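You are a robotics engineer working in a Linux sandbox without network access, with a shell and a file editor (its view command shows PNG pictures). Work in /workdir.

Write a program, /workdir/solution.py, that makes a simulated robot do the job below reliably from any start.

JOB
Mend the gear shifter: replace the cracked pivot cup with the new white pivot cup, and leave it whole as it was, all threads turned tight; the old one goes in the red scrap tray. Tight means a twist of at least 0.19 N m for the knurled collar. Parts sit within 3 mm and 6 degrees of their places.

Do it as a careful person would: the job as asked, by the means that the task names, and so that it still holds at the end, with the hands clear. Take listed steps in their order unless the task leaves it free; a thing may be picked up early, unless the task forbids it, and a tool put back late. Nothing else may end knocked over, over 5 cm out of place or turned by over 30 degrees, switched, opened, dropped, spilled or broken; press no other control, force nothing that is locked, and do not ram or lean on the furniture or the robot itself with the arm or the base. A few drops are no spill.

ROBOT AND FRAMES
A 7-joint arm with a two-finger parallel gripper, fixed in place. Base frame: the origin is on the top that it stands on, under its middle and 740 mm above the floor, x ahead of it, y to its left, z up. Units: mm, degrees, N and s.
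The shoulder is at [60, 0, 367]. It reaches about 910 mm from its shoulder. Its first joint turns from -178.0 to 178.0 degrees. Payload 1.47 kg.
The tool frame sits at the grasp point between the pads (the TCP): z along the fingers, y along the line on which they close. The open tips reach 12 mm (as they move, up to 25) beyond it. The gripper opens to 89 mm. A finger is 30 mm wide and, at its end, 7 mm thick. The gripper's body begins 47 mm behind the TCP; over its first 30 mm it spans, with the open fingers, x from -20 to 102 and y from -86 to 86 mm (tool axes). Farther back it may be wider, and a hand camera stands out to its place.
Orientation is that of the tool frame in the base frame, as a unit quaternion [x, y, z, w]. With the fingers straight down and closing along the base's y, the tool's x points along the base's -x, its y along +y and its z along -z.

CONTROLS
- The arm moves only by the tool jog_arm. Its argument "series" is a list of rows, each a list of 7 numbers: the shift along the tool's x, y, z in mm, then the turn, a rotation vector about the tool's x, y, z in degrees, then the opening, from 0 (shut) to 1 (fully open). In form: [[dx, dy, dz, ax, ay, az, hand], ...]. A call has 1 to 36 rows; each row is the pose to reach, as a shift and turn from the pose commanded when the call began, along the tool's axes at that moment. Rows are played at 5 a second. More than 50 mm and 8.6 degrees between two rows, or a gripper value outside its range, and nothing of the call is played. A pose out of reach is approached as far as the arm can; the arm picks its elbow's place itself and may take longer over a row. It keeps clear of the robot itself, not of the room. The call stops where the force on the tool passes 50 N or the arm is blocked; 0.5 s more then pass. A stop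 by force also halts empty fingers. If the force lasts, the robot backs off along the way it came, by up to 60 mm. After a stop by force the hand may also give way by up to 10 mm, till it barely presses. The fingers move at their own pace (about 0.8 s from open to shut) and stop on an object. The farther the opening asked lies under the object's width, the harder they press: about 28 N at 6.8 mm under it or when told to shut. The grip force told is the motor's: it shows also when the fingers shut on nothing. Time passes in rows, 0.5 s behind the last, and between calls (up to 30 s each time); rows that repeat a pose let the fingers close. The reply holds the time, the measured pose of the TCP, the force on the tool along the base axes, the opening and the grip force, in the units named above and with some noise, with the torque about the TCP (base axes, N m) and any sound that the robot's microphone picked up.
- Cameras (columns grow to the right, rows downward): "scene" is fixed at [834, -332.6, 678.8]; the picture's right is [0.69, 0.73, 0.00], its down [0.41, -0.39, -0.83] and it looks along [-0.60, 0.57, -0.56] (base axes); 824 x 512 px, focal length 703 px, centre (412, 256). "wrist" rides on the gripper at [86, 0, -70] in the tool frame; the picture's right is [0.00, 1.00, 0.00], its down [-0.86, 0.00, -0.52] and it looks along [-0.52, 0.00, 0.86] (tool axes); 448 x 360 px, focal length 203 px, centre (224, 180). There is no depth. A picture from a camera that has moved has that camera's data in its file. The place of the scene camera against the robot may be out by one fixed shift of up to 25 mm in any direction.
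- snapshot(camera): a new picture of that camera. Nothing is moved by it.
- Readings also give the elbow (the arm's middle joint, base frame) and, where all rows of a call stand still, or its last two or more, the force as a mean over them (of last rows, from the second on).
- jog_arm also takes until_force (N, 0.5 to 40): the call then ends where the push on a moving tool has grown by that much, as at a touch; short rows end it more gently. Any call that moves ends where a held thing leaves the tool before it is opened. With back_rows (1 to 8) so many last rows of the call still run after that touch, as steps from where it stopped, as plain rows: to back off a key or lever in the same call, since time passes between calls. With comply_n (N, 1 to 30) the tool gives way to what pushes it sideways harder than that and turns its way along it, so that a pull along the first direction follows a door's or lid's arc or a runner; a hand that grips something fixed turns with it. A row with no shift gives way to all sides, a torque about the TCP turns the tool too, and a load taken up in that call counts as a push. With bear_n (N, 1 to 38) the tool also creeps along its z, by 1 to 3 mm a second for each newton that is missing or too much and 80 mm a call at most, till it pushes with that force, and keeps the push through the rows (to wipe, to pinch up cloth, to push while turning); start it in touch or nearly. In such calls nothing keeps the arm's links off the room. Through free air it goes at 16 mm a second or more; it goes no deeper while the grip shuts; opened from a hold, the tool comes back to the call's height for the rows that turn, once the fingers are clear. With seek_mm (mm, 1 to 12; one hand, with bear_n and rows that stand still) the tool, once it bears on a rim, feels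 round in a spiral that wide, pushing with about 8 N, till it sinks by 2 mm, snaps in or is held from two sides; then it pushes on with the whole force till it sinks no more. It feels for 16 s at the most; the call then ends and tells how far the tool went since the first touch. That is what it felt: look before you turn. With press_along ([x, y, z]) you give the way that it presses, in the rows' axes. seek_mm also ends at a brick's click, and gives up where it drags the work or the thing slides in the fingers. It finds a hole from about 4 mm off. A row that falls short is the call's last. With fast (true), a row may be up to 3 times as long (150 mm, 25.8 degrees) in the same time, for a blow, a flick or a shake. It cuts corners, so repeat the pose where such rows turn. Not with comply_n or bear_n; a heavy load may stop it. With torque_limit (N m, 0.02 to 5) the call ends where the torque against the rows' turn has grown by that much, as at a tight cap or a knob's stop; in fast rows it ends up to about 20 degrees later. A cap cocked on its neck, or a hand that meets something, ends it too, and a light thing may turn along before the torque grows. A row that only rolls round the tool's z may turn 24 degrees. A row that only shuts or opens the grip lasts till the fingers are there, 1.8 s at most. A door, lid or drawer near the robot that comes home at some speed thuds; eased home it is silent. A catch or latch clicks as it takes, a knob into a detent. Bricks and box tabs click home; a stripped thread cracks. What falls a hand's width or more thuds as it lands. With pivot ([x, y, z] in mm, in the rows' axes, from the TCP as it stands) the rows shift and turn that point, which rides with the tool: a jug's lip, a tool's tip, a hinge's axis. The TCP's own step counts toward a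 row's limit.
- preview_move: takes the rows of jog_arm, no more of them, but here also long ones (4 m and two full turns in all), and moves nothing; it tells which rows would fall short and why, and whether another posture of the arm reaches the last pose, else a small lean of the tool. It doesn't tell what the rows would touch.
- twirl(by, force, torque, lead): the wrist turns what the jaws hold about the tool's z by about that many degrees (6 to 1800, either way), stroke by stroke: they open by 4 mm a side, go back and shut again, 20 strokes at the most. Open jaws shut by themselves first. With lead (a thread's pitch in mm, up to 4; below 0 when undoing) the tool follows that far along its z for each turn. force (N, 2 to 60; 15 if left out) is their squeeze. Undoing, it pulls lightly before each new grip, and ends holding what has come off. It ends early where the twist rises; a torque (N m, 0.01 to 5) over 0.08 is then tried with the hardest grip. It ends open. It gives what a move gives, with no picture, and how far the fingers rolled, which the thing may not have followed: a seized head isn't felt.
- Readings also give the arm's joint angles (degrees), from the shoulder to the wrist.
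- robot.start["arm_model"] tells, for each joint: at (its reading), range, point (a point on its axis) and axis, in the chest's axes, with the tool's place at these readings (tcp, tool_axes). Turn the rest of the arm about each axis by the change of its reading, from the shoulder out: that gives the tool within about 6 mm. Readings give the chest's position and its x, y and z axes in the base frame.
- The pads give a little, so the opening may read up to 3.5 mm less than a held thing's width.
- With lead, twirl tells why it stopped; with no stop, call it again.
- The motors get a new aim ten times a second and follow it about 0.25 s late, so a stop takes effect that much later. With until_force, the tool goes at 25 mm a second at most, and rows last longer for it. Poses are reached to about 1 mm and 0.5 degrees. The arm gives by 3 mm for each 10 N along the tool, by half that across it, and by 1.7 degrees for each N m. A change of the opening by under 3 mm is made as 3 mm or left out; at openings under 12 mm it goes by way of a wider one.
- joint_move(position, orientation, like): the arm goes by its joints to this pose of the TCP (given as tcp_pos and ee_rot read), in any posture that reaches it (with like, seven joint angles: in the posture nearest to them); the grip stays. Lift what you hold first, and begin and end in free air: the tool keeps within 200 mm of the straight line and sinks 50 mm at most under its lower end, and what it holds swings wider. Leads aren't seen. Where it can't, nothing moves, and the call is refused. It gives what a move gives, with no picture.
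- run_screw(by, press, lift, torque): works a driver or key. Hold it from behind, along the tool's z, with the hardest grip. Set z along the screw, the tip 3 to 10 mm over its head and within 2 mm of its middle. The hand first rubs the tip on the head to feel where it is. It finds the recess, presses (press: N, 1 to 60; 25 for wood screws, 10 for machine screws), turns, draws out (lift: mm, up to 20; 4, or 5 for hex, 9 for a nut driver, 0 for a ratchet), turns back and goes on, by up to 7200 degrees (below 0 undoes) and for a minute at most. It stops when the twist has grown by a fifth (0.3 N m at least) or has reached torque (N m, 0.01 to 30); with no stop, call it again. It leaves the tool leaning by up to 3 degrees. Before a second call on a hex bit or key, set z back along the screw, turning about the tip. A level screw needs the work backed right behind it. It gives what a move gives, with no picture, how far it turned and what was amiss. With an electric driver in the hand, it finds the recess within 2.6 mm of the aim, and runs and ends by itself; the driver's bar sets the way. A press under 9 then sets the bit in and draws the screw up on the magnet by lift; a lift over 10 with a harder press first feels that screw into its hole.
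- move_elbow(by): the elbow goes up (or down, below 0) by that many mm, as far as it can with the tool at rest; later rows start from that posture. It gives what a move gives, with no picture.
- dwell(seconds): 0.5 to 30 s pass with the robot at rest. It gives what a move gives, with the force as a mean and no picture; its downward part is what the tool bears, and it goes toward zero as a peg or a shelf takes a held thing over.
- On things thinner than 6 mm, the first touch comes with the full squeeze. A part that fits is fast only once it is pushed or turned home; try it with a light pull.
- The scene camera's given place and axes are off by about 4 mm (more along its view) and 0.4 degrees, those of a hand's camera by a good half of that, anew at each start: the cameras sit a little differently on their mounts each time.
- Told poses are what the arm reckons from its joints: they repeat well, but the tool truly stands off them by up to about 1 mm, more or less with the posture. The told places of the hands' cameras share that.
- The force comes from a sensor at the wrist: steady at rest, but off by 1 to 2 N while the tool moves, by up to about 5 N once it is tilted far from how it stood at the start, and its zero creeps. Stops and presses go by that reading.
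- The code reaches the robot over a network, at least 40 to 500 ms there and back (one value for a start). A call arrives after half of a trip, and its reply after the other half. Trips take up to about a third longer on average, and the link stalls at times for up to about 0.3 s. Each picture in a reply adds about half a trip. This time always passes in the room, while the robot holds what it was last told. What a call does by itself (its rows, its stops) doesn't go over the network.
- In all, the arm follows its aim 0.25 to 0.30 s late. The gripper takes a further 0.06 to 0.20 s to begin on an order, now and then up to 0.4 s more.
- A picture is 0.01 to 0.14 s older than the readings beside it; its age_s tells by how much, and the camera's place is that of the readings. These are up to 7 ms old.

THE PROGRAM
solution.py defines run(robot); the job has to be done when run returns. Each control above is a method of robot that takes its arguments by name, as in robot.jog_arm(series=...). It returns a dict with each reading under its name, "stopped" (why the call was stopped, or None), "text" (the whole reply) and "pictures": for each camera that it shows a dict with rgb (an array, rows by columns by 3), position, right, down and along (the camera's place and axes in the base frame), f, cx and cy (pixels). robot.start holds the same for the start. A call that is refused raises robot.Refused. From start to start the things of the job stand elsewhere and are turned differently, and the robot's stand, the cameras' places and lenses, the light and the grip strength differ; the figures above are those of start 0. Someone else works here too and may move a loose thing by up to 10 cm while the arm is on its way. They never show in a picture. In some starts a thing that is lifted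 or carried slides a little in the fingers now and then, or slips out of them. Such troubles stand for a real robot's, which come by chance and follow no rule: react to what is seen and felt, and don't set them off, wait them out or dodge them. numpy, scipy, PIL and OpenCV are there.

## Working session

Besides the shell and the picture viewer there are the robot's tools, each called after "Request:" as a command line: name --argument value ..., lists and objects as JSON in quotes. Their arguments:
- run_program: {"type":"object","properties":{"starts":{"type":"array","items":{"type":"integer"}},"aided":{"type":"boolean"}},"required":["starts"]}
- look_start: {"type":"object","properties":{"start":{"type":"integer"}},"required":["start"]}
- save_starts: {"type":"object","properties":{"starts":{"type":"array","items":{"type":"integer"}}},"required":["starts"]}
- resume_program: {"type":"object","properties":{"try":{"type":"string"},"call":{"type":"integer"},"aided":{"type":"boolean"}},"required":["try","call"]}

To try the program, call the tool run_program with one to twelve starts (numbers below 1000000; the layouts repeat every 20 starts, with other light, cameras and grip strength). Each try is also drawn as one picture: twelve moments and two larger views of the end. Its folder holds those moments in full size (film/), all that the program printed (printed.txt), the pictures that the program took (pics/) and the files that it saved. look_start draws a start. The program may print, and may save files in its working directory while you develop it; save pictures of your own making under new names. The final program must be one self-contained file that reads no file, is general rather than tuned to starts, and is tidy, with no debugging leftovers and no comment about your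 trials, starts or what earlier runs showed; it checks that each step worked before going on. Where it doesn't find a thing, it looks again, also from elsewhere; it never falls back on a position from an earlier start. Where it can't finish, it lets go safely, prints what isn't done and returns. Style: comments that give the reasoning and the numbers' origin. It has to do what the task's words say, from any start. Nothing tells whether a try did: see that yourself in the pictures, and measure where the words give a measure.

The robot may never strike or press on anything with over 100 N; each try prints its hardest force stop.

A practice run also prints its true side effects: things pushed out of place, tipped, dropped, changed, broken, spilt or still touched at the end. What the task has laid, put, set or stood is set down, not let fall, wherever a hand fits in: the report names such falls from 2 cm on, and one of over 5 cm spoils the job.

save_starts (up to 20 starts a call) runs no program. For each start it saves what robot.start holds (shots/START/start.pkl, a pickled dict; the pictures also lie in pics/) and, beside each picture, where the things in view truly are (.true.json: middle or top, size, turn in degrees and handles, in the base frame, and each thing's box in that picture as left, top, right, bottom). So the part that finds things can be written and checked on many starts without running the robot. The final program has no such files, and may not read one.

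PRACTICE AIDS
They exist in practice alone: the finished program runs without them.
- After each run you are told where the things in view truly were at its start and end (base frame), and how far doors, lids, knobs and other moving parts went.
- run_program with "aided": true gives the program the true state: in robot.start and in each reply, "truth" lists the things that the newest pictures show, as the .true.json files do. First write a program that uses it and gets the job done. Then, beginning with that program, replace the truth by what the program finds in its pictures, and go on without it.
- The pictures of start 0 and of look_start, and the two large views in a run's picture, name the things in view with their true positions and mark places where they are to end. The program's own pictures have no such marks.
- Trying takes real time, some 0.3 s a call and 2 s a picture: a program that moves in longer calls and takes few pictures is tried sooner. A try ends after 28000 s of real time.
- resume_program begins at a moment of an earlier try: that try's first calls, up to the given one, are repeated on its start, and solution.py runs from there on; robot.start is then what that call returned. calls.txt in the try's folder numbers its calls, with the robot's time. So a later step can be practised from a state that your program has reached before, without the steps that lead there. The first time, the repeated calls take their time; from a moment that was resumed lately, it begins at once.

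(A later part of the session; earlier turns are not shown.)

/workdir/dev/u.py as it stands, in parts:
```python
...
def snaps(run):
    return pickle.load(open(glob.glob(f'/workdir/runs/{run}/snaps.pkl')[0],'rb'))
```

```bash
cd /workdir; ls; ls dev runs; cat dev/p1_geom.py dev/p2_arm.py
```

```text
dev
pics
runs
shots
solution.py
start0
dev:
a.png
aided.py
e1.py
e2.py
e3.py
e4.py
e5.py
e6.py
lay.py
lib0.py
log.py
m_scene0.png
m_scene1.png
m_wrist0.png
m_wrist1.png
mont.py
o1.py
o2.py
p1_geom.py
p2_arm.py
sheet.py
u.py
v.py

runs:
002_start0
003_start0
004_start0
005_start0
006_start0
007_start0
008_start14
008_start15
008_start4
009_start21
009_start22
009_start23
009_start25
009_start26
009_start29
009_start31
009_start32
009_start33
009_start34
"""Mend the gear shifter: swap the cracked pivot cup for the new white one.

Units are mm, degrees and N; places are in the robot's base frame unless a name says otherwise.
"""
import cv2
import numpy as np
from scipy import ndimage
from scipy.optimize import least_squares, minimize
from scipy.spatial.transform import Rotation

UP = np.array([0.0, 0.0, 1.0])
FINGERS_DOWN = np.diag([-1.0, 1.0, -1.0])


class Failed(Exception):
    """A step cannot be done."""


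class Slipped(Failed):
    """The carried part has left the fingers."""


# ------------------------------------------------------------------------------------- geometry

def turn(vector):
    """Rotation matrix of a rotation vector in degrees."""
    return cv2.Rodrigues(np.radians(np.asarray(vector, float)))[0]


def turn_vector(matrix):
    return Rotation.from_matrix(matrix).as_rotvec(degrees=True)


def about_z(angle):
    return turn([0, 0, angle])


def turn_between(a, b):
    """The shortest rotation that takes the unit vector a to the unit vector b."""
    cross = np.cross(a, b)
    sine = np.linalg.norm(cross)
    if sine < 1e-9:
        return np.eye(3) if a @ b > 0 else turn([180, 0, 0])
    return turn(cross / sine * np.degrees(np.arctan2(sine, a @ b)))


def unit(v):
    return v / np.maximum(np.linalg.norm(v, axis=-1, keepdims=True), 1e-9)


def angle_between(a, b):
    return float(np.degrees(np.arccos(np.clip(a @ b, -1, 1))))


def bearing(v):
    return float(np.degrees(np.arctan2(v[1], v[0])))


def heading(angle):
    return about_z(angle)[:, 0]


def wrap(angle):
    return (angle + 180) % 360 - 180


def at_height(point, z):
    return np.array([point[0], point[1], z], float)


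def flat_distance(a, b):
    return float(np.hypot(a[0] - b[0], a[1] - b[1]))


def hand_axes(yaw, lean=0.0):
    """Fingers down, turned about the vertical, then leaning about the line on which they close."""
    return about_z(yaw) @ FINGERS_DOWN @ turn([0, lean, 0])


def yaw_and_lean(axes):
    """Inverse of hand_axes; the lean is a rotation vector in the upright tool's axes."""
    upright = turn_between(axes[:, 2], -UP) @ axes
    return bearing(-upright[:, 0]), turn_vector(upright.T @ axes)


# Obstacles are functions from points to their distance (below zero inside).

def box(centre, half, yaw=0.0):
    centre, half, axes = np.array(centre, float), np.array(half, float), about_z(yaw)

    def distance(points):
        d = np.abs((points - centre) @ axes) - half
        return np.linalg.norm(np.maximum(d, 0), axis=-1) + np.minimum(d.max(axis=-1), 0)
    return distance


def cylinder(foot, axis, radius, length):
    centre = np.array(foot, float) + axis * length / 2

    def distance(points):
        along = (points - centre) @ axis
        across = np.linalg.norm(points - centre - along[..., None] * axis, axis=-1)
        d = np.stack([across - radius, np.abs(along) - length / 2], -1)
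        return np.linalg.norm(np.maximum(d, 0), axis=-1) + np.minimum(d.max(axis=-1), 0)
    return distance


def distance_to(obstacles, points):
    return np.min([obstacle(points) for obstacle in obstacles], axis=0)


def box_skin(low, high, spacing=20):
    """Points spread over the faces of a box."""
    ticks = [np.linspace(a, b, int(np.ceil((b - a) / spacing)) + 1) for a, b in zip(low, high)]
    grid = np.stack(np.meshgrid(*ticks), -1).reshape(-1, 3)
    return grid[(np.isclose(grid, low) | np.isclose(grid, high)).any(axis=1)]


# ------------------------------------------------------------------------------------ the robot

FULL_OPENING = 89.0
SHOULDER = np.array([60.0, 0.0, 367.0])
ROLL_LIMIT = 150          # the last joint ends at 175; the rest is for the elbow's own drift

# Deck, foot, column and camera mast of the robot's stand, as measured in the scene pictures.
STAND = [box([2, 38, 85], [130, 182, 17]), cylinder([0, 0, 0], UP, 105, 70),
         cylinder([60, 0, 100], UP, 65, 330), cylinder([-75, 165, 100], UP, 45, 800)]


def finger_reach(opening):
    """How far the tips stand beyond the TCP; felt by touching the table at these openings."""
    return float(np.interp(opening, [12, 30, 45, 57, 75, 89], [25.9, 25.7, 24.4, 22.8, 18.5, 13.1]))


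def hand_boxes(opening):
    """Fingers, knuckles, body, side box, camera and its bracket as (low, high) in tool axes."""
    half, tip = opening / 2, finger_reach(opening)
    side = [((-15, half, tip - 18), (15, half + 8, tip)),
            ((-16, half, tip - 50), (16, half + 18, tip - 18)),
            ((-20, half, -90), (20, 62 + 0.27 * opening, -42))]
    mirrored = [((lo[0], -hi[1], lo[2]), (hi[0], -lo[1], hi[2])) for lo, hi in side]
    return side + mirrored + [((-20, -40, -77), (20, 40, -47)), ((-40, -62, -170), (40, 62, -77)),
                              ((-64, -22, -135), (-40, 22, -77)), ((68, -22, -100), (110, 22, -58)),
                              ((40, -10, -130), (80, 10, -85))]


def hand_skin(opening):
    return np.vstack([box_skin(low, high) for low, high in hand_boxes(opening)])


class Kinematics:
    """The arm's joints, from the model that the robot reports."""

    def __init__(self, start):
        model, chest = start["arm_model"], np.array(start["chest position"])
        self.zero = np.array(model["at"])
        self.low, self.high = (np.array(model["range"]) + [4, -4]).T
        self.points = np.array(model["point"] + [model["tcp"]]) + chest
        self.axes = unit(np.array(model["axis"]))
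        self.tool = Rotation.from_matrix(np.array(model["tool_axes"]).T).as_matrix()

    def forward(self, joints):
        """Points on the joints' axes (last: the TCP), those axes, and the tool's axes."""
        points, axes, tool = self.points.copy(), self.axes.copy(), self.tool
        for i, change in enumerate(joints - self.zero):
            r = turn(axes[i] * change)
            points[i + 1:] = (points[i + 1:] - points[i]) @ r.T + points[i]
            axes[i + 1:] = axes[i + 1:] @ r.T
            tool = r @ tool
        return points, axes, tool

    def solve(self, position, tool, seed=None):
        """Joints for a pose, elbow up and wrist unswung if that reaches; None if nothing does."""
        azimuth = bearing(position - SHOULDER)
        roll = wrap(azimuth + 180 - yaw_and_lean(tool)[0])
        seeds = [[azimuth, 10, 0, 130, swing, 40, roll - swing] for swing in (0, 80, -80)]
        for joints in ([] if seed is None else [seed]) + seeds:
            joints = self._descend(np.clip(joints, self.low, self.high), position, tool)
            if joints is not None:
                return joints
        return None

    def _descend(self, joints, position, tool):
        lever = 200                                     # mm that weigh as much as one radian
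        for _ in range(40):
            points, axes, now = self.forward(joints)
            error = np.r_[position - points[-1], lever * cv2.Rodrigues(tool @ now.T)[0].ravel()]
            if np.linalg.norm(error) < 0.5:
                return joints
            jacobian = np.hstack([np.cross(axes, points[-1] - points[:-1]), lever * axes]).T
            ease = np.array([1, 1, 0.1, 1, 1, 1, 1.0])  # a stiff third joint keeps the elbow up
            for _ in range(2):
                weighted = jacobian * ease
                step = np.degrees(weighted.T @ np.linalg.solve(weighted @ jacobian.T + 30 * np.eye(6), error))
                ease[((joints >= self.high) & (step > 0)) | ((joints <= self.low) & (step < 0))] = 0
            joints = np.clip(joints + step * min(1, 20 / max(np.abs(step).max(), 1e-9)), self.low, self.high)
        return None

    def links(self, joints):
        """Centres and radii of balls that cover the arm from the elbow to the flange."""
        points, axes, _ = self.forward(joints)
        flange, knuckle = points[6], points[6] - 97 * axes[6]
        forearm = points[4] + axes[4] * ((points[3] - points[4]) @ axes[4])
        centres = [points[2], points[3], *np.linspace(forearm, points[4], 7)[1:],
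                   knuckle, (knuckle + flange) / 2, flange]
        return np.array(centres), np.array([65, 75, 60, 60, 60, 60, 65, 62, 50, 48, 46])


class Arm:
    """The controls, with the commanded pose kept in step: rows of a jog start from that pose."""

    def __init__(self, robot):
        self.robot = robot
        self.kinematics = Kinematics(robot.start)
        self.held_width = None
        self._read(robot.start)
        self.aim, self.aim_axes = self.position, self.axes
        self.opening = self.width

    def _read(self, reply):
        self.reply = reply
        self.position = np.array(reply["tcp_pos"], float)
        self.axes = Rotation.from_quat(reply["ee_rot"]).as_matrix()
        self.joints = np.array(reply["joint angles"], float)
        self.force = np.array(reply.get("mean force", reply["force"]), float)
        self.twist = reply["wrist_torque"][2]
        self.width = reply["grip_width"]

    def _check_hold(self):
        if self.held_width is not None and self.width < 0.5 * self.held_width:
            self.held_width = None
            raise Slipped("a part slipped out of the fingers")

    def _play(self, poses, **options):
        rows, rotation = [], np.zeros(3)
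        for position, axes in poses:
            short = turn_vector(self.aim_axes.T @ axes)
            rotation = min(short, short - 360 * unit(short), key=lambda r: np.linalg.norm(r - rotation))
            row = np.r_[self.aim_axes.T @ (position - self.aim), rotation, self.opening / FULL_OPENING]
            rows.append(row.tolist())
        origin = self.aim
        self._read(self.robot.jog_arm(series=rows, **options))
        self.aim, self.aim_axes = poses[-1]
        stopped = self.reply["stopped"] or ""
        if "row's line" in stopped:
            way = unit(self.aim - origin)
            self.aim = origin + way * ((self.position - origin) @ way)
        if "bear_n" in options or "measured one" in stopped or np.linalg.norm(self.aim - self.position) > 4:
            self.aim, self.aim_axes = self.position, self.axes
        if np.linalg.norm(turn_vector(self.aim_axes.T @ self.axes)) > 2:
            self.aim_axes = self.axes
        if stopped and "asked" not in stopped and self.held_width is not None:
            self._read(self.robot.dwell(seconds=0.5))
        self._check_hold()
        return stopped

    def follow(self, poses, **options):
        """Go through poses a row apart. Returns why the arm stopped early, or an empty string."""
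        for first in range(0, len(poses), 36):
            stopped = self._play(poses[first:first + 36], **options)
            if stopped:
                return stopped
        return ""

    def line(self, position, axes=None, step=30.0, **options):
        """Move straight, `step` mm a row."""
        shift = np.asarray(position, float) - self.aim
        rotation = np.zeros(3) if axes is None else turn_vector(self.aim_axes.T @ axes)
        count = int(np.ceil(max(np.linalg.norm(shift) / step, np.linalg.norm(rotation) / 8, 1)))
        return self.follow([(self.aim + shift * k, self.aim_axes @ turn(rotation * k))
                            for k in np.arange(1, count + 1) / count], **options)

    def to_height(self, z, **options):
        return self.line(at_height(self.aim, z), **options)

    def set_posture(self, position, axes, joints):
        """Undo the elbow's drift; this also makes the commanded pose exactly known."""
        try:
            reply = self.robot.joint_move(position=list(map(float, position)), like=list(map(float, joints)),
                                          orientation=list(map(float, Rotation.from_matrix(axes).as_quat())))
        except self.robot.Refused:
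            return
        self._read(reply)
        self.aim, self.aim_axes = (self.position, self.axes) if reply["stopped"] else (position, axes)
        self._check_hold()

    def set_opening(self, opening):
        self.held_width = None
        self.opening = float(np.clip(opening, 0, FULL_OPENING))
        self._play([(self.aim, self.aim_axes)] * 2)

    def grip(self, width, opening=0.0):
        """Shut the fingers; true if they stopped on something of about that width."""
        self.set_opening(opening)
        if abs(self.width - width) < 7:                 # the pads give by up to 3.5 mm
            self.held_width = self.width
        return self.held_width is not None

    def rest(self):
        self._read(self.robot.dwell(seconds=0.5))
        self._check_hold()

    def roll(self):
        """The hand's yaw against the arm's plane, counted like the last joint."""
        plain = bearing(self.aim - SHOULDER) + 180 - yaw_and_lean(self.aim_axes)[0]
        return self.joints[6] + wrap(plain - self.joints[6])

    def arc(self, height, position, axes, bulge=0.0):
        """Poses a row apart on a level way round the shoulder; the wrist never passes its end."""
        a, b = self.aim - SHOULDER, position - SHOULDER
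        (_, lean_a), (yaw_b, lean_b) = yaw_and_lean(self.aim_axes), yaw_and_lean(axes)
        first = np.r_[np.hypot(*a[:2]), bearing(a), self.roll(), lean_a]
        change = np.r_[np.hypot(*b[:2]), bearing(b), wrap(bearing(b) + 180 - yaw_b), lean_b] - first
        widest = first[0] + max(change[0], 0) + max(bulge, 0)
        length = np.hypot(abs(change[0]) + np.pi * abs(bulge), widest * np.radians(change[1]))
        rotation = abs(change[1] - change[2]) + np.linalg.norm(change[3:])
        count = int(np.ceil(max(length / 30, rotation / 8, 1)))
        poses = []
        for k in np.arange(1, count + 1) / count:
            radius, azimuth, roll, *lean = first + k * change
            place = SHOULDER + (radius + bulge * np.sin(np.pi * k)) * heading(azimuth)
            poses.append((at_height(place, height), hand_axes(azimuth + 180 - roll) @ turn(lean)))
        return poses
```

```bash
cd /workdir; cat dev/aided.py dev/log.py dev/u.py dev/v.py; nproc; free -g
```

```text
def run(robot):
    arm=Arm(robot); T=robot.truth
    for t in robot.start['truth']: T[t['name']]=t
    snap=lambda c='wrist': robot.snapshot(camera=c)
    C=lambda n: np.array(T[n]['centre'],float)
    S=at_height(C('shift lever'),0); yaw=T['shift lever']['yaw']; A=about_z(yaw)
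    obs={'housing':box(S+[0,0,33],[75,50,33],yaw),'plate':box(S+[0,0,6],[95,65,6],yaw),'stack':cylinder(S,UP,29,166),
         'wall':lambda P: np.minimum(510-((P-S)@A)[...,1],610+((P-S)@A)[...,0])}
    below=[26]
    def clear(poses,opening,skip=(),load=0):
        skin=hand_skin(opening)
        if load: skin=np.vstack([skin,box_skin((-20,-20,0),(20,20,load))])
        O=[o for k,o in obs.items() if k not in skip]
        d=distance_to(O+STAND,np.vstack([skin@R.T+p for p,R in poses])).min()
        if d<0: return d
        q=None
        for p,R in poses[::-3]:
            q=arm.kinematics.solve(p,R,q)
            if q is None: return -99
            c,r=arm.kinematics.links(q); d=min(d,(distance_to(O,c)-r).min())
        return d
    def travel(p,R,load=0,skip=()):
        h=max(arm.aim[2],p[2])
        while h<480 and clear(arm.arc(h,p,R),arm.width,skip,load)<10: h+=25
        if h>arm.aim[2]+1: arm.to_height(h)
        arm.follow(arm.arc(h,p,R))
        q=arm.kinematics.solve(at_height(p,h),R); print('ik',None if q is None else q.round())
        if q is not None: arm.set_posture(at_height(p,h),R,q)
        if h>p[2]+1: arm.line(p,R)
    def choose(p,opening,skip):
        az=bearing(p-SHOULDER); best=None
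        for lean in (0,20,-20):
            for roll in range(-150,151,15):
                R=hand_axes(az+180-roll,lean)
                c=clear([(p+[0,0,dz],R) for dz in (240,180,130,90,60,30,0)],opening,skip)
                s=min(c,35)-abs(roll)/15-abs(lean)*1.2
                if best is None or s>best[0]: best=(s,c,roll,lean,R)
            if best[1]>12: break
        print('choose',p.round(),best[:4]); return best[4]
    snap('scene')
    arm.to_height(420); snap('scene')
    az=bearing(S-SHOULDER); P=at_height(SHOULDER+heading(az)*max(400,flat_distance(S,SHOULDER)),480)
    travel(P,hand_axes(az+180+150))
    snap('scene')
    for roll in (-150,-90,-30,30,90,150):
        arm.line(P,hand_axes(az+180-roll)); snap()
    TAB={(471.0, 189.0): {'centre': [458.0, 348.0, 133.0], 'yaw': 5.0}, (541.0, 140.0): {'centre': [420.0, 420.0, 133.0], 'yaw': -2.0}, (670.0, -259.0): {'centre': [510.0, 3.0, 133.0], 'yaw': -49.0}, (205.0, -513.0): {'centre': [366.0, -404.0, 133.0], 'yaw': -93.0}, (330.0, 108.0): {'centre': [457.0, -132.0, 133.0], 'yaw': -168.0}, (137.0, -495.0): {'centre': [312.0, -489.0, 133.0], 'yaw': -89.0}, (606.0, 166.0): {'centre': [338.0, 416.0, 133.0], 'yaw': 0.0}, (386.0, -110.0): {'centre': [554.0, -14.0, 133.0], 'yaw': -54.0}, (516.0, 22.0): {'centre': [454.0, 305.0, 133.0], 'yaw': -10.0}, (543.0, 165.0): {'centre': [505.0, 341.0, 133.0], 'yaw': -6.0}, (739.0, -33.0): {'centre': [493.0, 88.0, 133.0], 'yaw': -42.0}, (95.0, -614.0): {'centre': [310.0, -400.0, 133.0], 'yaw': -99.0}, (530.0, 184.0): {'centre': [381.0, 419, 133], 'yaw': -1}}
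    T.setdefault('lever holder',dict(centre=S+A@[270,20,20])); T.setdefault('scrap',dict(top=S+A@[-320,270,4]))
    if 'leaflet' not in T and tuple(C('white pivot cup')[:2]) in TAB: T['leaflet']=TAB[tuple(C('white pivot cup')[:2])]
    if 'leaflet' not in T:
        travel(at_height(S,215),hand_axes(az+180-135)); snap()
        for roll in (45,-45,-135): arm.line(at_height(S,215),hand_axes(az+180-roll)); snap()
        travel(at_height(S,215),hand_axes(az+180)); arm.to_height(165); snap(); arm.to_height(126,step=5,until_force=4); snap()
        return
    L=T['leaflet']; LA=about_z(L['yaw']); Lc=at_height(L['centre'],0)
    def leaf(P):
        x,y,z=np.moveaxis((P-Lc)@LA,-1,0)
        d=np.max([(-(y+96.5)*265+z*124)/292.6,((y-96.5)*265+z*69)/273.8,z-265],axis=0); e=np.abs(x)-210
        return np.where((d>0)&(e>0),np.hypot(d,e),np.maximum(d,e))
    obs['leaflet']=leaf
    for off in ([280,300,0],[-300,200,0]):
        Q=at_height(S+A@off,420); Q=at_height(SHOULDER+heading(bearing(Q-SHOULDER))*np.clip(flat_distance(Q,SHOULDER),300,650),420)
        travel(Q,choose(Q-[0,0,100],89,())); snap()
    H=at_height(C('lever holder'),0); obs['lever holder']=box(H+[0,0,20],[35,35,20],yaw)
    obs['white pivot cup']=cylinder(at_height(C('white pivot cup'),0),UP,15,29)
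    R0=hand_axes(az+180)
    travel(at_height(S,215),hand_axes(az+180-135)); snap()
    for roll in (45,-45,-135): arm.line(at_height(S,215),hand_axes(az+180-roll)); snap()
    def spot():
        best=None
        for x in range(-240,241,30):
            for y in range(-120,200,30):
                p=S+A@[x,y,0]
                if not 300<flat_distance(p,SHOULDER)<650: continue
                d=distance_to(list(obs.values())+STAND,p+np.outer([10,50,100,150],UP)).min()
                s=min(d,90)-0.1*np.hypot(x,y)
                if best is None or s>best[0]: best=(s,p)
        return best[1]
    def park(name,z,r,h):
        p=spot(); R=choose(at_height(p,z),2*r+16,())
        travel(at_height(p,z+60),R,z); snap(); arm.to_height(z+14); arm.to_height(z-10,step=2,until_force=3); snap()
        arm.set_opening(2*r+16); arm.to_height(h+70); snap(); obs[name]=cylinder(at_height(C(name),0),UP,r,h)
    def pick(name,z,w,top):
        obs.pop(name,None); arm.set_opening(w+26)
        for k in range(4):
            p=C(name); R=choose(at_height(p,z),w+26,()); off=-R[:,2]*20-[0,0,20]
            travel(at_height(p,top+75)+off,R); snap()
            if flat_distance(p,C(name))>2: continue
            arm.to_height(top+35); snap()
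            if flat_distance(p,C(name))>2: continue
            arm.to_height(z+off[2],step=5,until_force=4); snap()
            if flat_distance(p,C(name))>2: arm.to_height(top+75); continue
            if arm.grip(w,51 if w==57 else 0): snap(); return yaw_and_lean(R)[1][1]
        raise Failed(name)
    def stroke(a,b,dz,**kw):
        n=int(np.ceil(abs(b-a)/20)); p=arm.aim
        return arm.follow([(at_height(S,p[2]+dz*k),hand_axes(az+180-a-(b-a)*k)) for k in np.arange(1,n+1)/n],**kw)
    try:
        travel(at_height(S,215),R0); arm.to_height(165); snap(); arm.to_height(126,step=5,until_force=4); snap(); arm.grip(57,51); snap()
        arm.to_height(215,step=8); snap(); park('rubber dust boot',26,28.5,42)
        travel(at_height(S,215),R0); snap(); arm.to_height(165); snap(); arm.to_height(123,step=5,until_force=4); snap()
        for k in range(8):
            stroke(arm.roll(),128,0); arm.grip(50); stroke(128,-128,1.07); z=arm.aim[2]
            if k>=4:
                if not arm.to_height(z+8,step=1,until_force=5): break
                arm.to_height(z)
            arm.set_opening(62)
        snap(); arm.to_height(220,step=8); snap(); obs['stack']=cylinder(S,UP,20,166); park('knurled collar',47,25,36)
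        arm.set_opening(38); travel(at_height(S,215),R0); snap(); arm.to_height(142,step=5,until_force=4); snap(); arm.grip(12); snap(); obs['stack']=cylinder(S,UP,20,95)
        arm.to_height(220,step=8); snap()
        R=choose(at_height(H,109),40,()); travel(at_height(H,185),R,105); snap(); arm.line(at_height(C('lever holder'),157)); snap(); arm.to_height(95,step=3,until_force=5); snap()
        if arm.position[2]>125: arm.follow([(arm.aim,arm.aim_axes)]*3,bear_n=8,seek_mm=6); snap(); arm.to_height(95,step=3,until_force=5)
        arm.set_opening(38); arm.to_height(190); snap(); obs['shift lever']=cylinder(H,UP,15,133)
        arm.set_opening(56); travel(at_height(S,160),R0); snap(); arm.to_height(111,step=5,until_force=4); snap(); arm.grip(30); snap(); arm.to_height(150,step=5); snap(); obs['stack']=cylinder(S,UP,20,85)
        Y=at_height(T['scrap']['top'],0); v=(SHOULDER-Y)@A
        Y=Y+A@(np.sign(v)*[45,25,0])*(1 if flat_distance(Y,SHOULDER)>650 else -0.5 if flat_distance(Y,SHOULDER)<300 else 0)
        R=choose(at_height(Y,49),42,()); travel(at_height(Y,130),R,45); snap(); arm.to_height(65); arm.to_height(35,step=2,until_force=3); snap(); arm.set_opening(42); arm.to_height(140); snap()
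        lean=pick('white pivot cup',44,30,29); arm.to_height(100); snap()
        R=hand_axes(az+180,lean); off=-R[:,2]*20-[0,0,20]
        travel(at_height(S,165)+off,R,45); snap(); arm.to_height(140); snap(); arm.to_height(100,step=2,until_force=5); snap()
        if arm.position[2]>118: arm.follow([(arm.aim,arm.aim_axes)]*3,bear_n=8,seek_mm=6); snap(); arm.to_height(100,step=2,until_force=5)
        arm.set_opening(50); arm.to_height(160); snap(); obs['stack']=cylinder(S,UP,20,95)
        pick('shift lever',109,12,133); arm.to_height(170,step=8); snap()
        travel(at_height(S,220),R0,105); snap(); arm.to_height(130,step=3,until_force=5); snap()
        if arm.position[2]>152: arm.follow([(arm.aim,arm.aim_axes)]*3,bear_n=8,seek_mm=6); snap(); arm.to_height(130,step=2,until_force=5)
        arm.set_opening(38); arm.to_height(215); snap(); obs['stack']=cylinder(S,UP,20,166)
        pick('knurled collar',47,50,36); arm.to_height(100); snap()
        travel(at_height(S,235),R0,47); snap(); stroke(0,-128,0); snap(); arm.to_height(122,step=4,until_force=5); snap()
        for k in range(8):
            if k==0: arm.to_height(arm.aim[2]-0.7)
            s=stroke(-128,128,-1.07,torque_limit=0.2)
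            if s: break
            arm.set_opening(62); stroke(arm.roll(),-128,0); arm.grip(50)
        snap()
        for k in range(10): arm.line(arm.aim,about_z(-3)@arm.aim_axes)
        snap(); arm.set_opening(70); arm.to_height(165); snap(); arm.to_height(215)
        pick('rubber dust boot',26,57,42); arm.to_height(100); snap()
        travel(at_height(S,215),R0,26); snap(); arm.to_height(122,step=3,until_force=6); snap(); arm.set_opening(80); arm.to_height(165); snap(); arm.to_height(300); snap()
        print('DONE')
    except Slipped as e:
        print('SLIPPED'); snap(); snap('scene'); arm.set_opening(89); arm.to_height(max(300,arm.aim[2])); snap(); snap('scene')


# ---- development log
import pickle as _pk, time as _time
_STD=('time','tcp_pos','ee_rot','force','wrist_torque','grip_width','grip_force','joint angles','elbow','chest position','chest axes',"joints allow a turn about the tool's z of",'mean force')
class _Log:
    def __init__(s,robot): s._r=robot; s.start=robot.start; s.Refused=robot.Refused; s.n=0; s.last=robot.start; s.seen={}; s.snaps=[]; s.truth={}
    def __getattr__(s,name):
        f=getattr(s._r,name)
        def call(**kw):
            s.n+=1
            try: r=f(**kw)
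            except s.Refused as e: print(f'#{s.n}',name,'REFUSED',e); raise
            if name=='snapshot':
                s.snaps.append(dict(n=s.n,cam=kw['camera'],pic=r['pictures'][kw['camera']],truth=r.get('truth'),last={k:v for k,v in s.last.items() if k not in('pictures','truth')}))
                print(f'#{s.n} snap {len(s.snaps)-1}',kw['camera'])
                for t in r.get('truth') or []:
                    s.truth[t['name']]=t
                    v=(t.get('centre'),t.get('yaw'),t.get('tilt'),t.get('foot_top_z'))
                    if s.seen.get(t['name'])!=v and t['name']!='scrap': print('      T',t['name'],*v)
                    s.seen[t['name']]=v
            elif 'tcp_pos' in r:
                s.last=r; R=Rotation.from_quat(r['ee_rot']).as_matrix(); y,l=yaw_and_lean(R)
                print(f'#{s.n}',name[:5],{k:v for k,v in kw.items() if k not in('series','position','orientation','like')} or '','t',r['time'],r['tcp_pos'],'yaw %.1f lean %.1f %.1f'%(y,l[0],l[1]),'F',r.get('mean force',r['force']),'Tz',r['wrist_torque'][2],'w',r['grip_width'],r['grip_force'],'q',[round(q) for q in r['joint angles']],*[l[:150] for l in r['text'].split('\n') if l.split(':')[0] not in _STD])
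            else: print(f'#{s.n}',name,r['text'][:300])
            return r
        return call
_run=run
def run(robot):
    L=_Log(robot); t=_time.process_time()
    try: _run(L)
    finally:
        _pk.dump(dict(start=dict(robot.start),snaps=L.snaps),open('snaps.pkl','wb')); print('cpu',round(_time.process_time()-t),'snaps',len(L.snaps))
import pickle,json,numpy as np,cv2,glob
from PIL import Image
from scipy.spatial.transform import Rotation as Rot
def start(s): return pickle.load(open(f'/workdir/shots/{s}/start.pkl','rb'))
def truth(s):
    T={}
    for c in ('scene','wrist'):
        for t in json.load(open(f'/workdir/shots/{s}/pics/000_{c}.true.json'))['things']: T[t['name']]=t
    return T
def pic(f):
    d=json.load(open(f[:-4]+'.json')); d={k:np.array(v) if isinstance(v,list) else v for k,v in d.items()}; d['rgb']=np.array(Image.open(f).convert('RGB')); return d
def proj(p,X):
    d=np.array(X,float)-p['position']; z=d@p['along']
    return np.stack([p['cx']+p['f']*(d@p['right'])/z,p['cy']+p['f']*(d@p['down'])/z],-1)
def ray(p,u,v): return p['along']+p['right']*(u-p['cx'])/p['f']+p['down']*(v-p['cy'])/p['f']
def hit(p,u,v,z):
    r=ray(p,u,v); return p['position']+r*(z-p['position'][2])/r[2]
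def Rz(a): return Rot.from_euler('z',a,degrees=True).as_matrix()
class Canvas:
    def __init__(s,p,k=2): s.p=p; s.k=k; s.im=cv2.resize(p['rgb'],None,fx=k,fy=k,interpolation=cv2.INTER_CUBIC)
    def line(s,X,c=(0,255,0),closed=False):
        X=np.array(X,float)
        if ((X-s.p['position'])@s.p['along']).min()<5: return
        cv2.polylines(s.im,[((proj(s.p,X)*s.k-.5)*16).astype(np.int32)],closed,c,1,cv2.LINE_AA,4)
    def box(s,lo,hi,R=np.eye(3),t=np.zeros(3),c=(0,255,0)):
        q=[(lo[0],lo[1]),(hi[0],lo[1]),(hi[0],hi[1]),(lo[0],hi[1])]
        for z in (lo[2],hi[2]): s.line(np.array([(*a,z) for a in q])@R.T+t,c,True)
        for a in q: s.line(np.array([(*a,lo[2]),(*a,hi[2])])@R.T+t,c)
    def circ(s,r,z,R=np.eye(3),t=np.zeros(3),c=(0,255,0)):
        a=np.linspace(0,2*np.pi,60); s.line(np.c_[r*np.cos(a),r*np.sin(a),z+0*a]@R.T+t,c)
    def ball(s,X,r,c=(255,255,0)):
        u=proj(s.p,X)*s.k; z=(X-s.p['position'])@s.p['along']
        if z>20: cv2.circle(s.im,tuple(int(v) for v in u),int(r*s.p['f']/z*s.k),c,1,cv2.LINE_AA)
def tile(ims,n,f='/workdir/dev/a.png'):
    h=max(i.shape[0] for i in ims); w=max(i.shape[1] for i in ims)
    W=np.zeros((h*((len(ims)+n-1)//n),w*min(n,len(ims)),3),np.uint8)
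    for k,i in enumerate(ims):
        if i.ndim==2: i=np.dstack([i]*3)
        W[k//n*h:k//n*h+i.shape[0],k%n*w:k%n*w+i.shape[1]]=i
    Image.fromarray(W).save(f)
def snaps(run):
    return pickle.load(open(glob.glob(f'/workdir/runs/{run}/snaps.pkl')[0],'rb'))
from u import *
import sys
ims=[]; n=4; k=1
for a in sys.argv[1:]:
    if a[0]=='n': n=int(a[1:]); continue
    if a[0]=='k': k=float(a[1:]); continue
    run,ids=a.split(':'); D=snaps(run)['snaps']
    for i in ids.split(','):
        for j in (range(int(i.split('..')[0]),int(i.split('..')[1])+1) if '..' in i else [int(i)]):
            im=D[j]['pic']['rgb']; kk=k*448/im.shape[1]; im=cv2.resize(im,None,fx=kk,fy=kk,interpolation=cv2.INTER_AREA if kk<1 else cv2.INTER_CUBIC)
            cv2.putText(im,str(j),(3,14),0,0.5,(0,255,0)); ims.append(im)
tile(ims,n)
2
               total        used        free      shared  buff/cache   available
Mem:               3           0           3           0           0           3
Swap:              0           0           0
```

```bash
cd /workdir/dev; python3 v.py n4 k1 009_start21:0..15
```

```text
(no output)
```

View /workdir/dev/a.png

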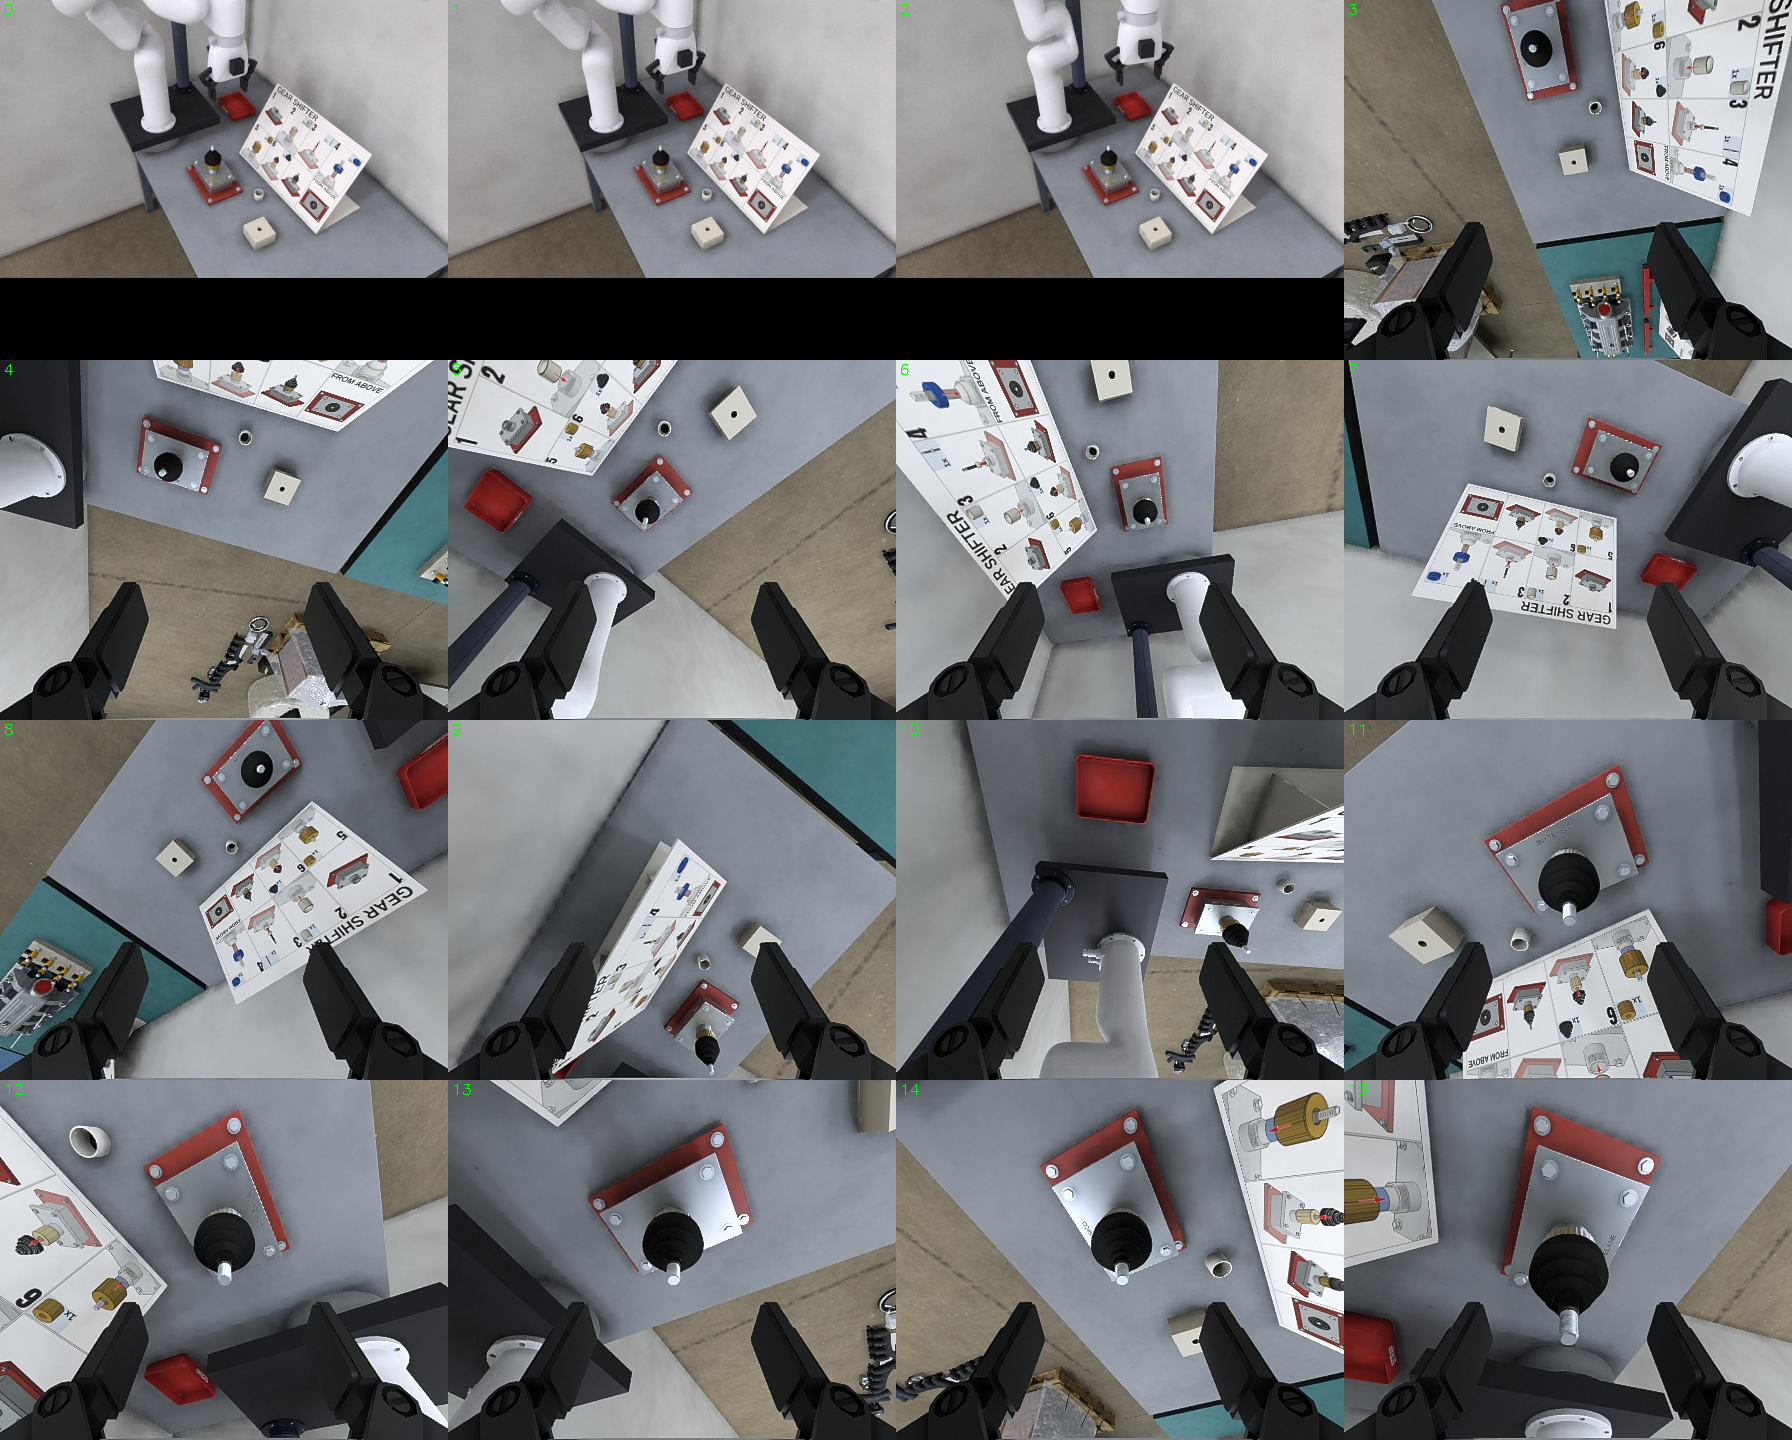

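```bash
cd /workdir/dev; python3 v.py n6 k0.72 009_start21:16..51; python3 -c "
from u import *
D=snaps('009_start21')['snaps']; print(len(D)); print(D[5]['pic'].keys()); print(D[5]['truth'])"
```

```text
82
dict_keys(['position', 'right', 'down', 'along', 'f', 'cx', 'cy', 'age_s', 'rgb'])
[{'name': 'white pivot cup', 'centre': [471.0, 189.0, 15.0], 'size': [30.0, 30.0, 29.0], 'yaw': 19.0, 'tilt': 0, 'foot_top_z': [0.0, 29.0]}, {'name': 'shift lever', 'centre': [330.0, 90.0, 102.0], 'size': [25.0, 25.0, 128.0], 'yaw': 0.0, 'tilt': 0, 'foot_top_z': [37.0, 166.0]}, {'name': 'rubber dust boot', 'centre': [330.0, 90.0, 121.0], 'size': [57.0, 57.0, 42.0], 'yaw': 0.0, 'tilt': 0, 'foot_top_z': [100.0, 142.0]}, {'name': 'knurled collar', 'centre': [330.0, 90.0, 94.0], 'size': [50.0, 50.0, 36.0], 'yaw': 0.0, 'tilt': 0, 'foot_top_z': [76.0, 112.0]}, {'name': 'scrap', 'top': [10.0, 360.0, 4.0], 'size': [144.0, 104.0], 'yaw': 0.0}]
```

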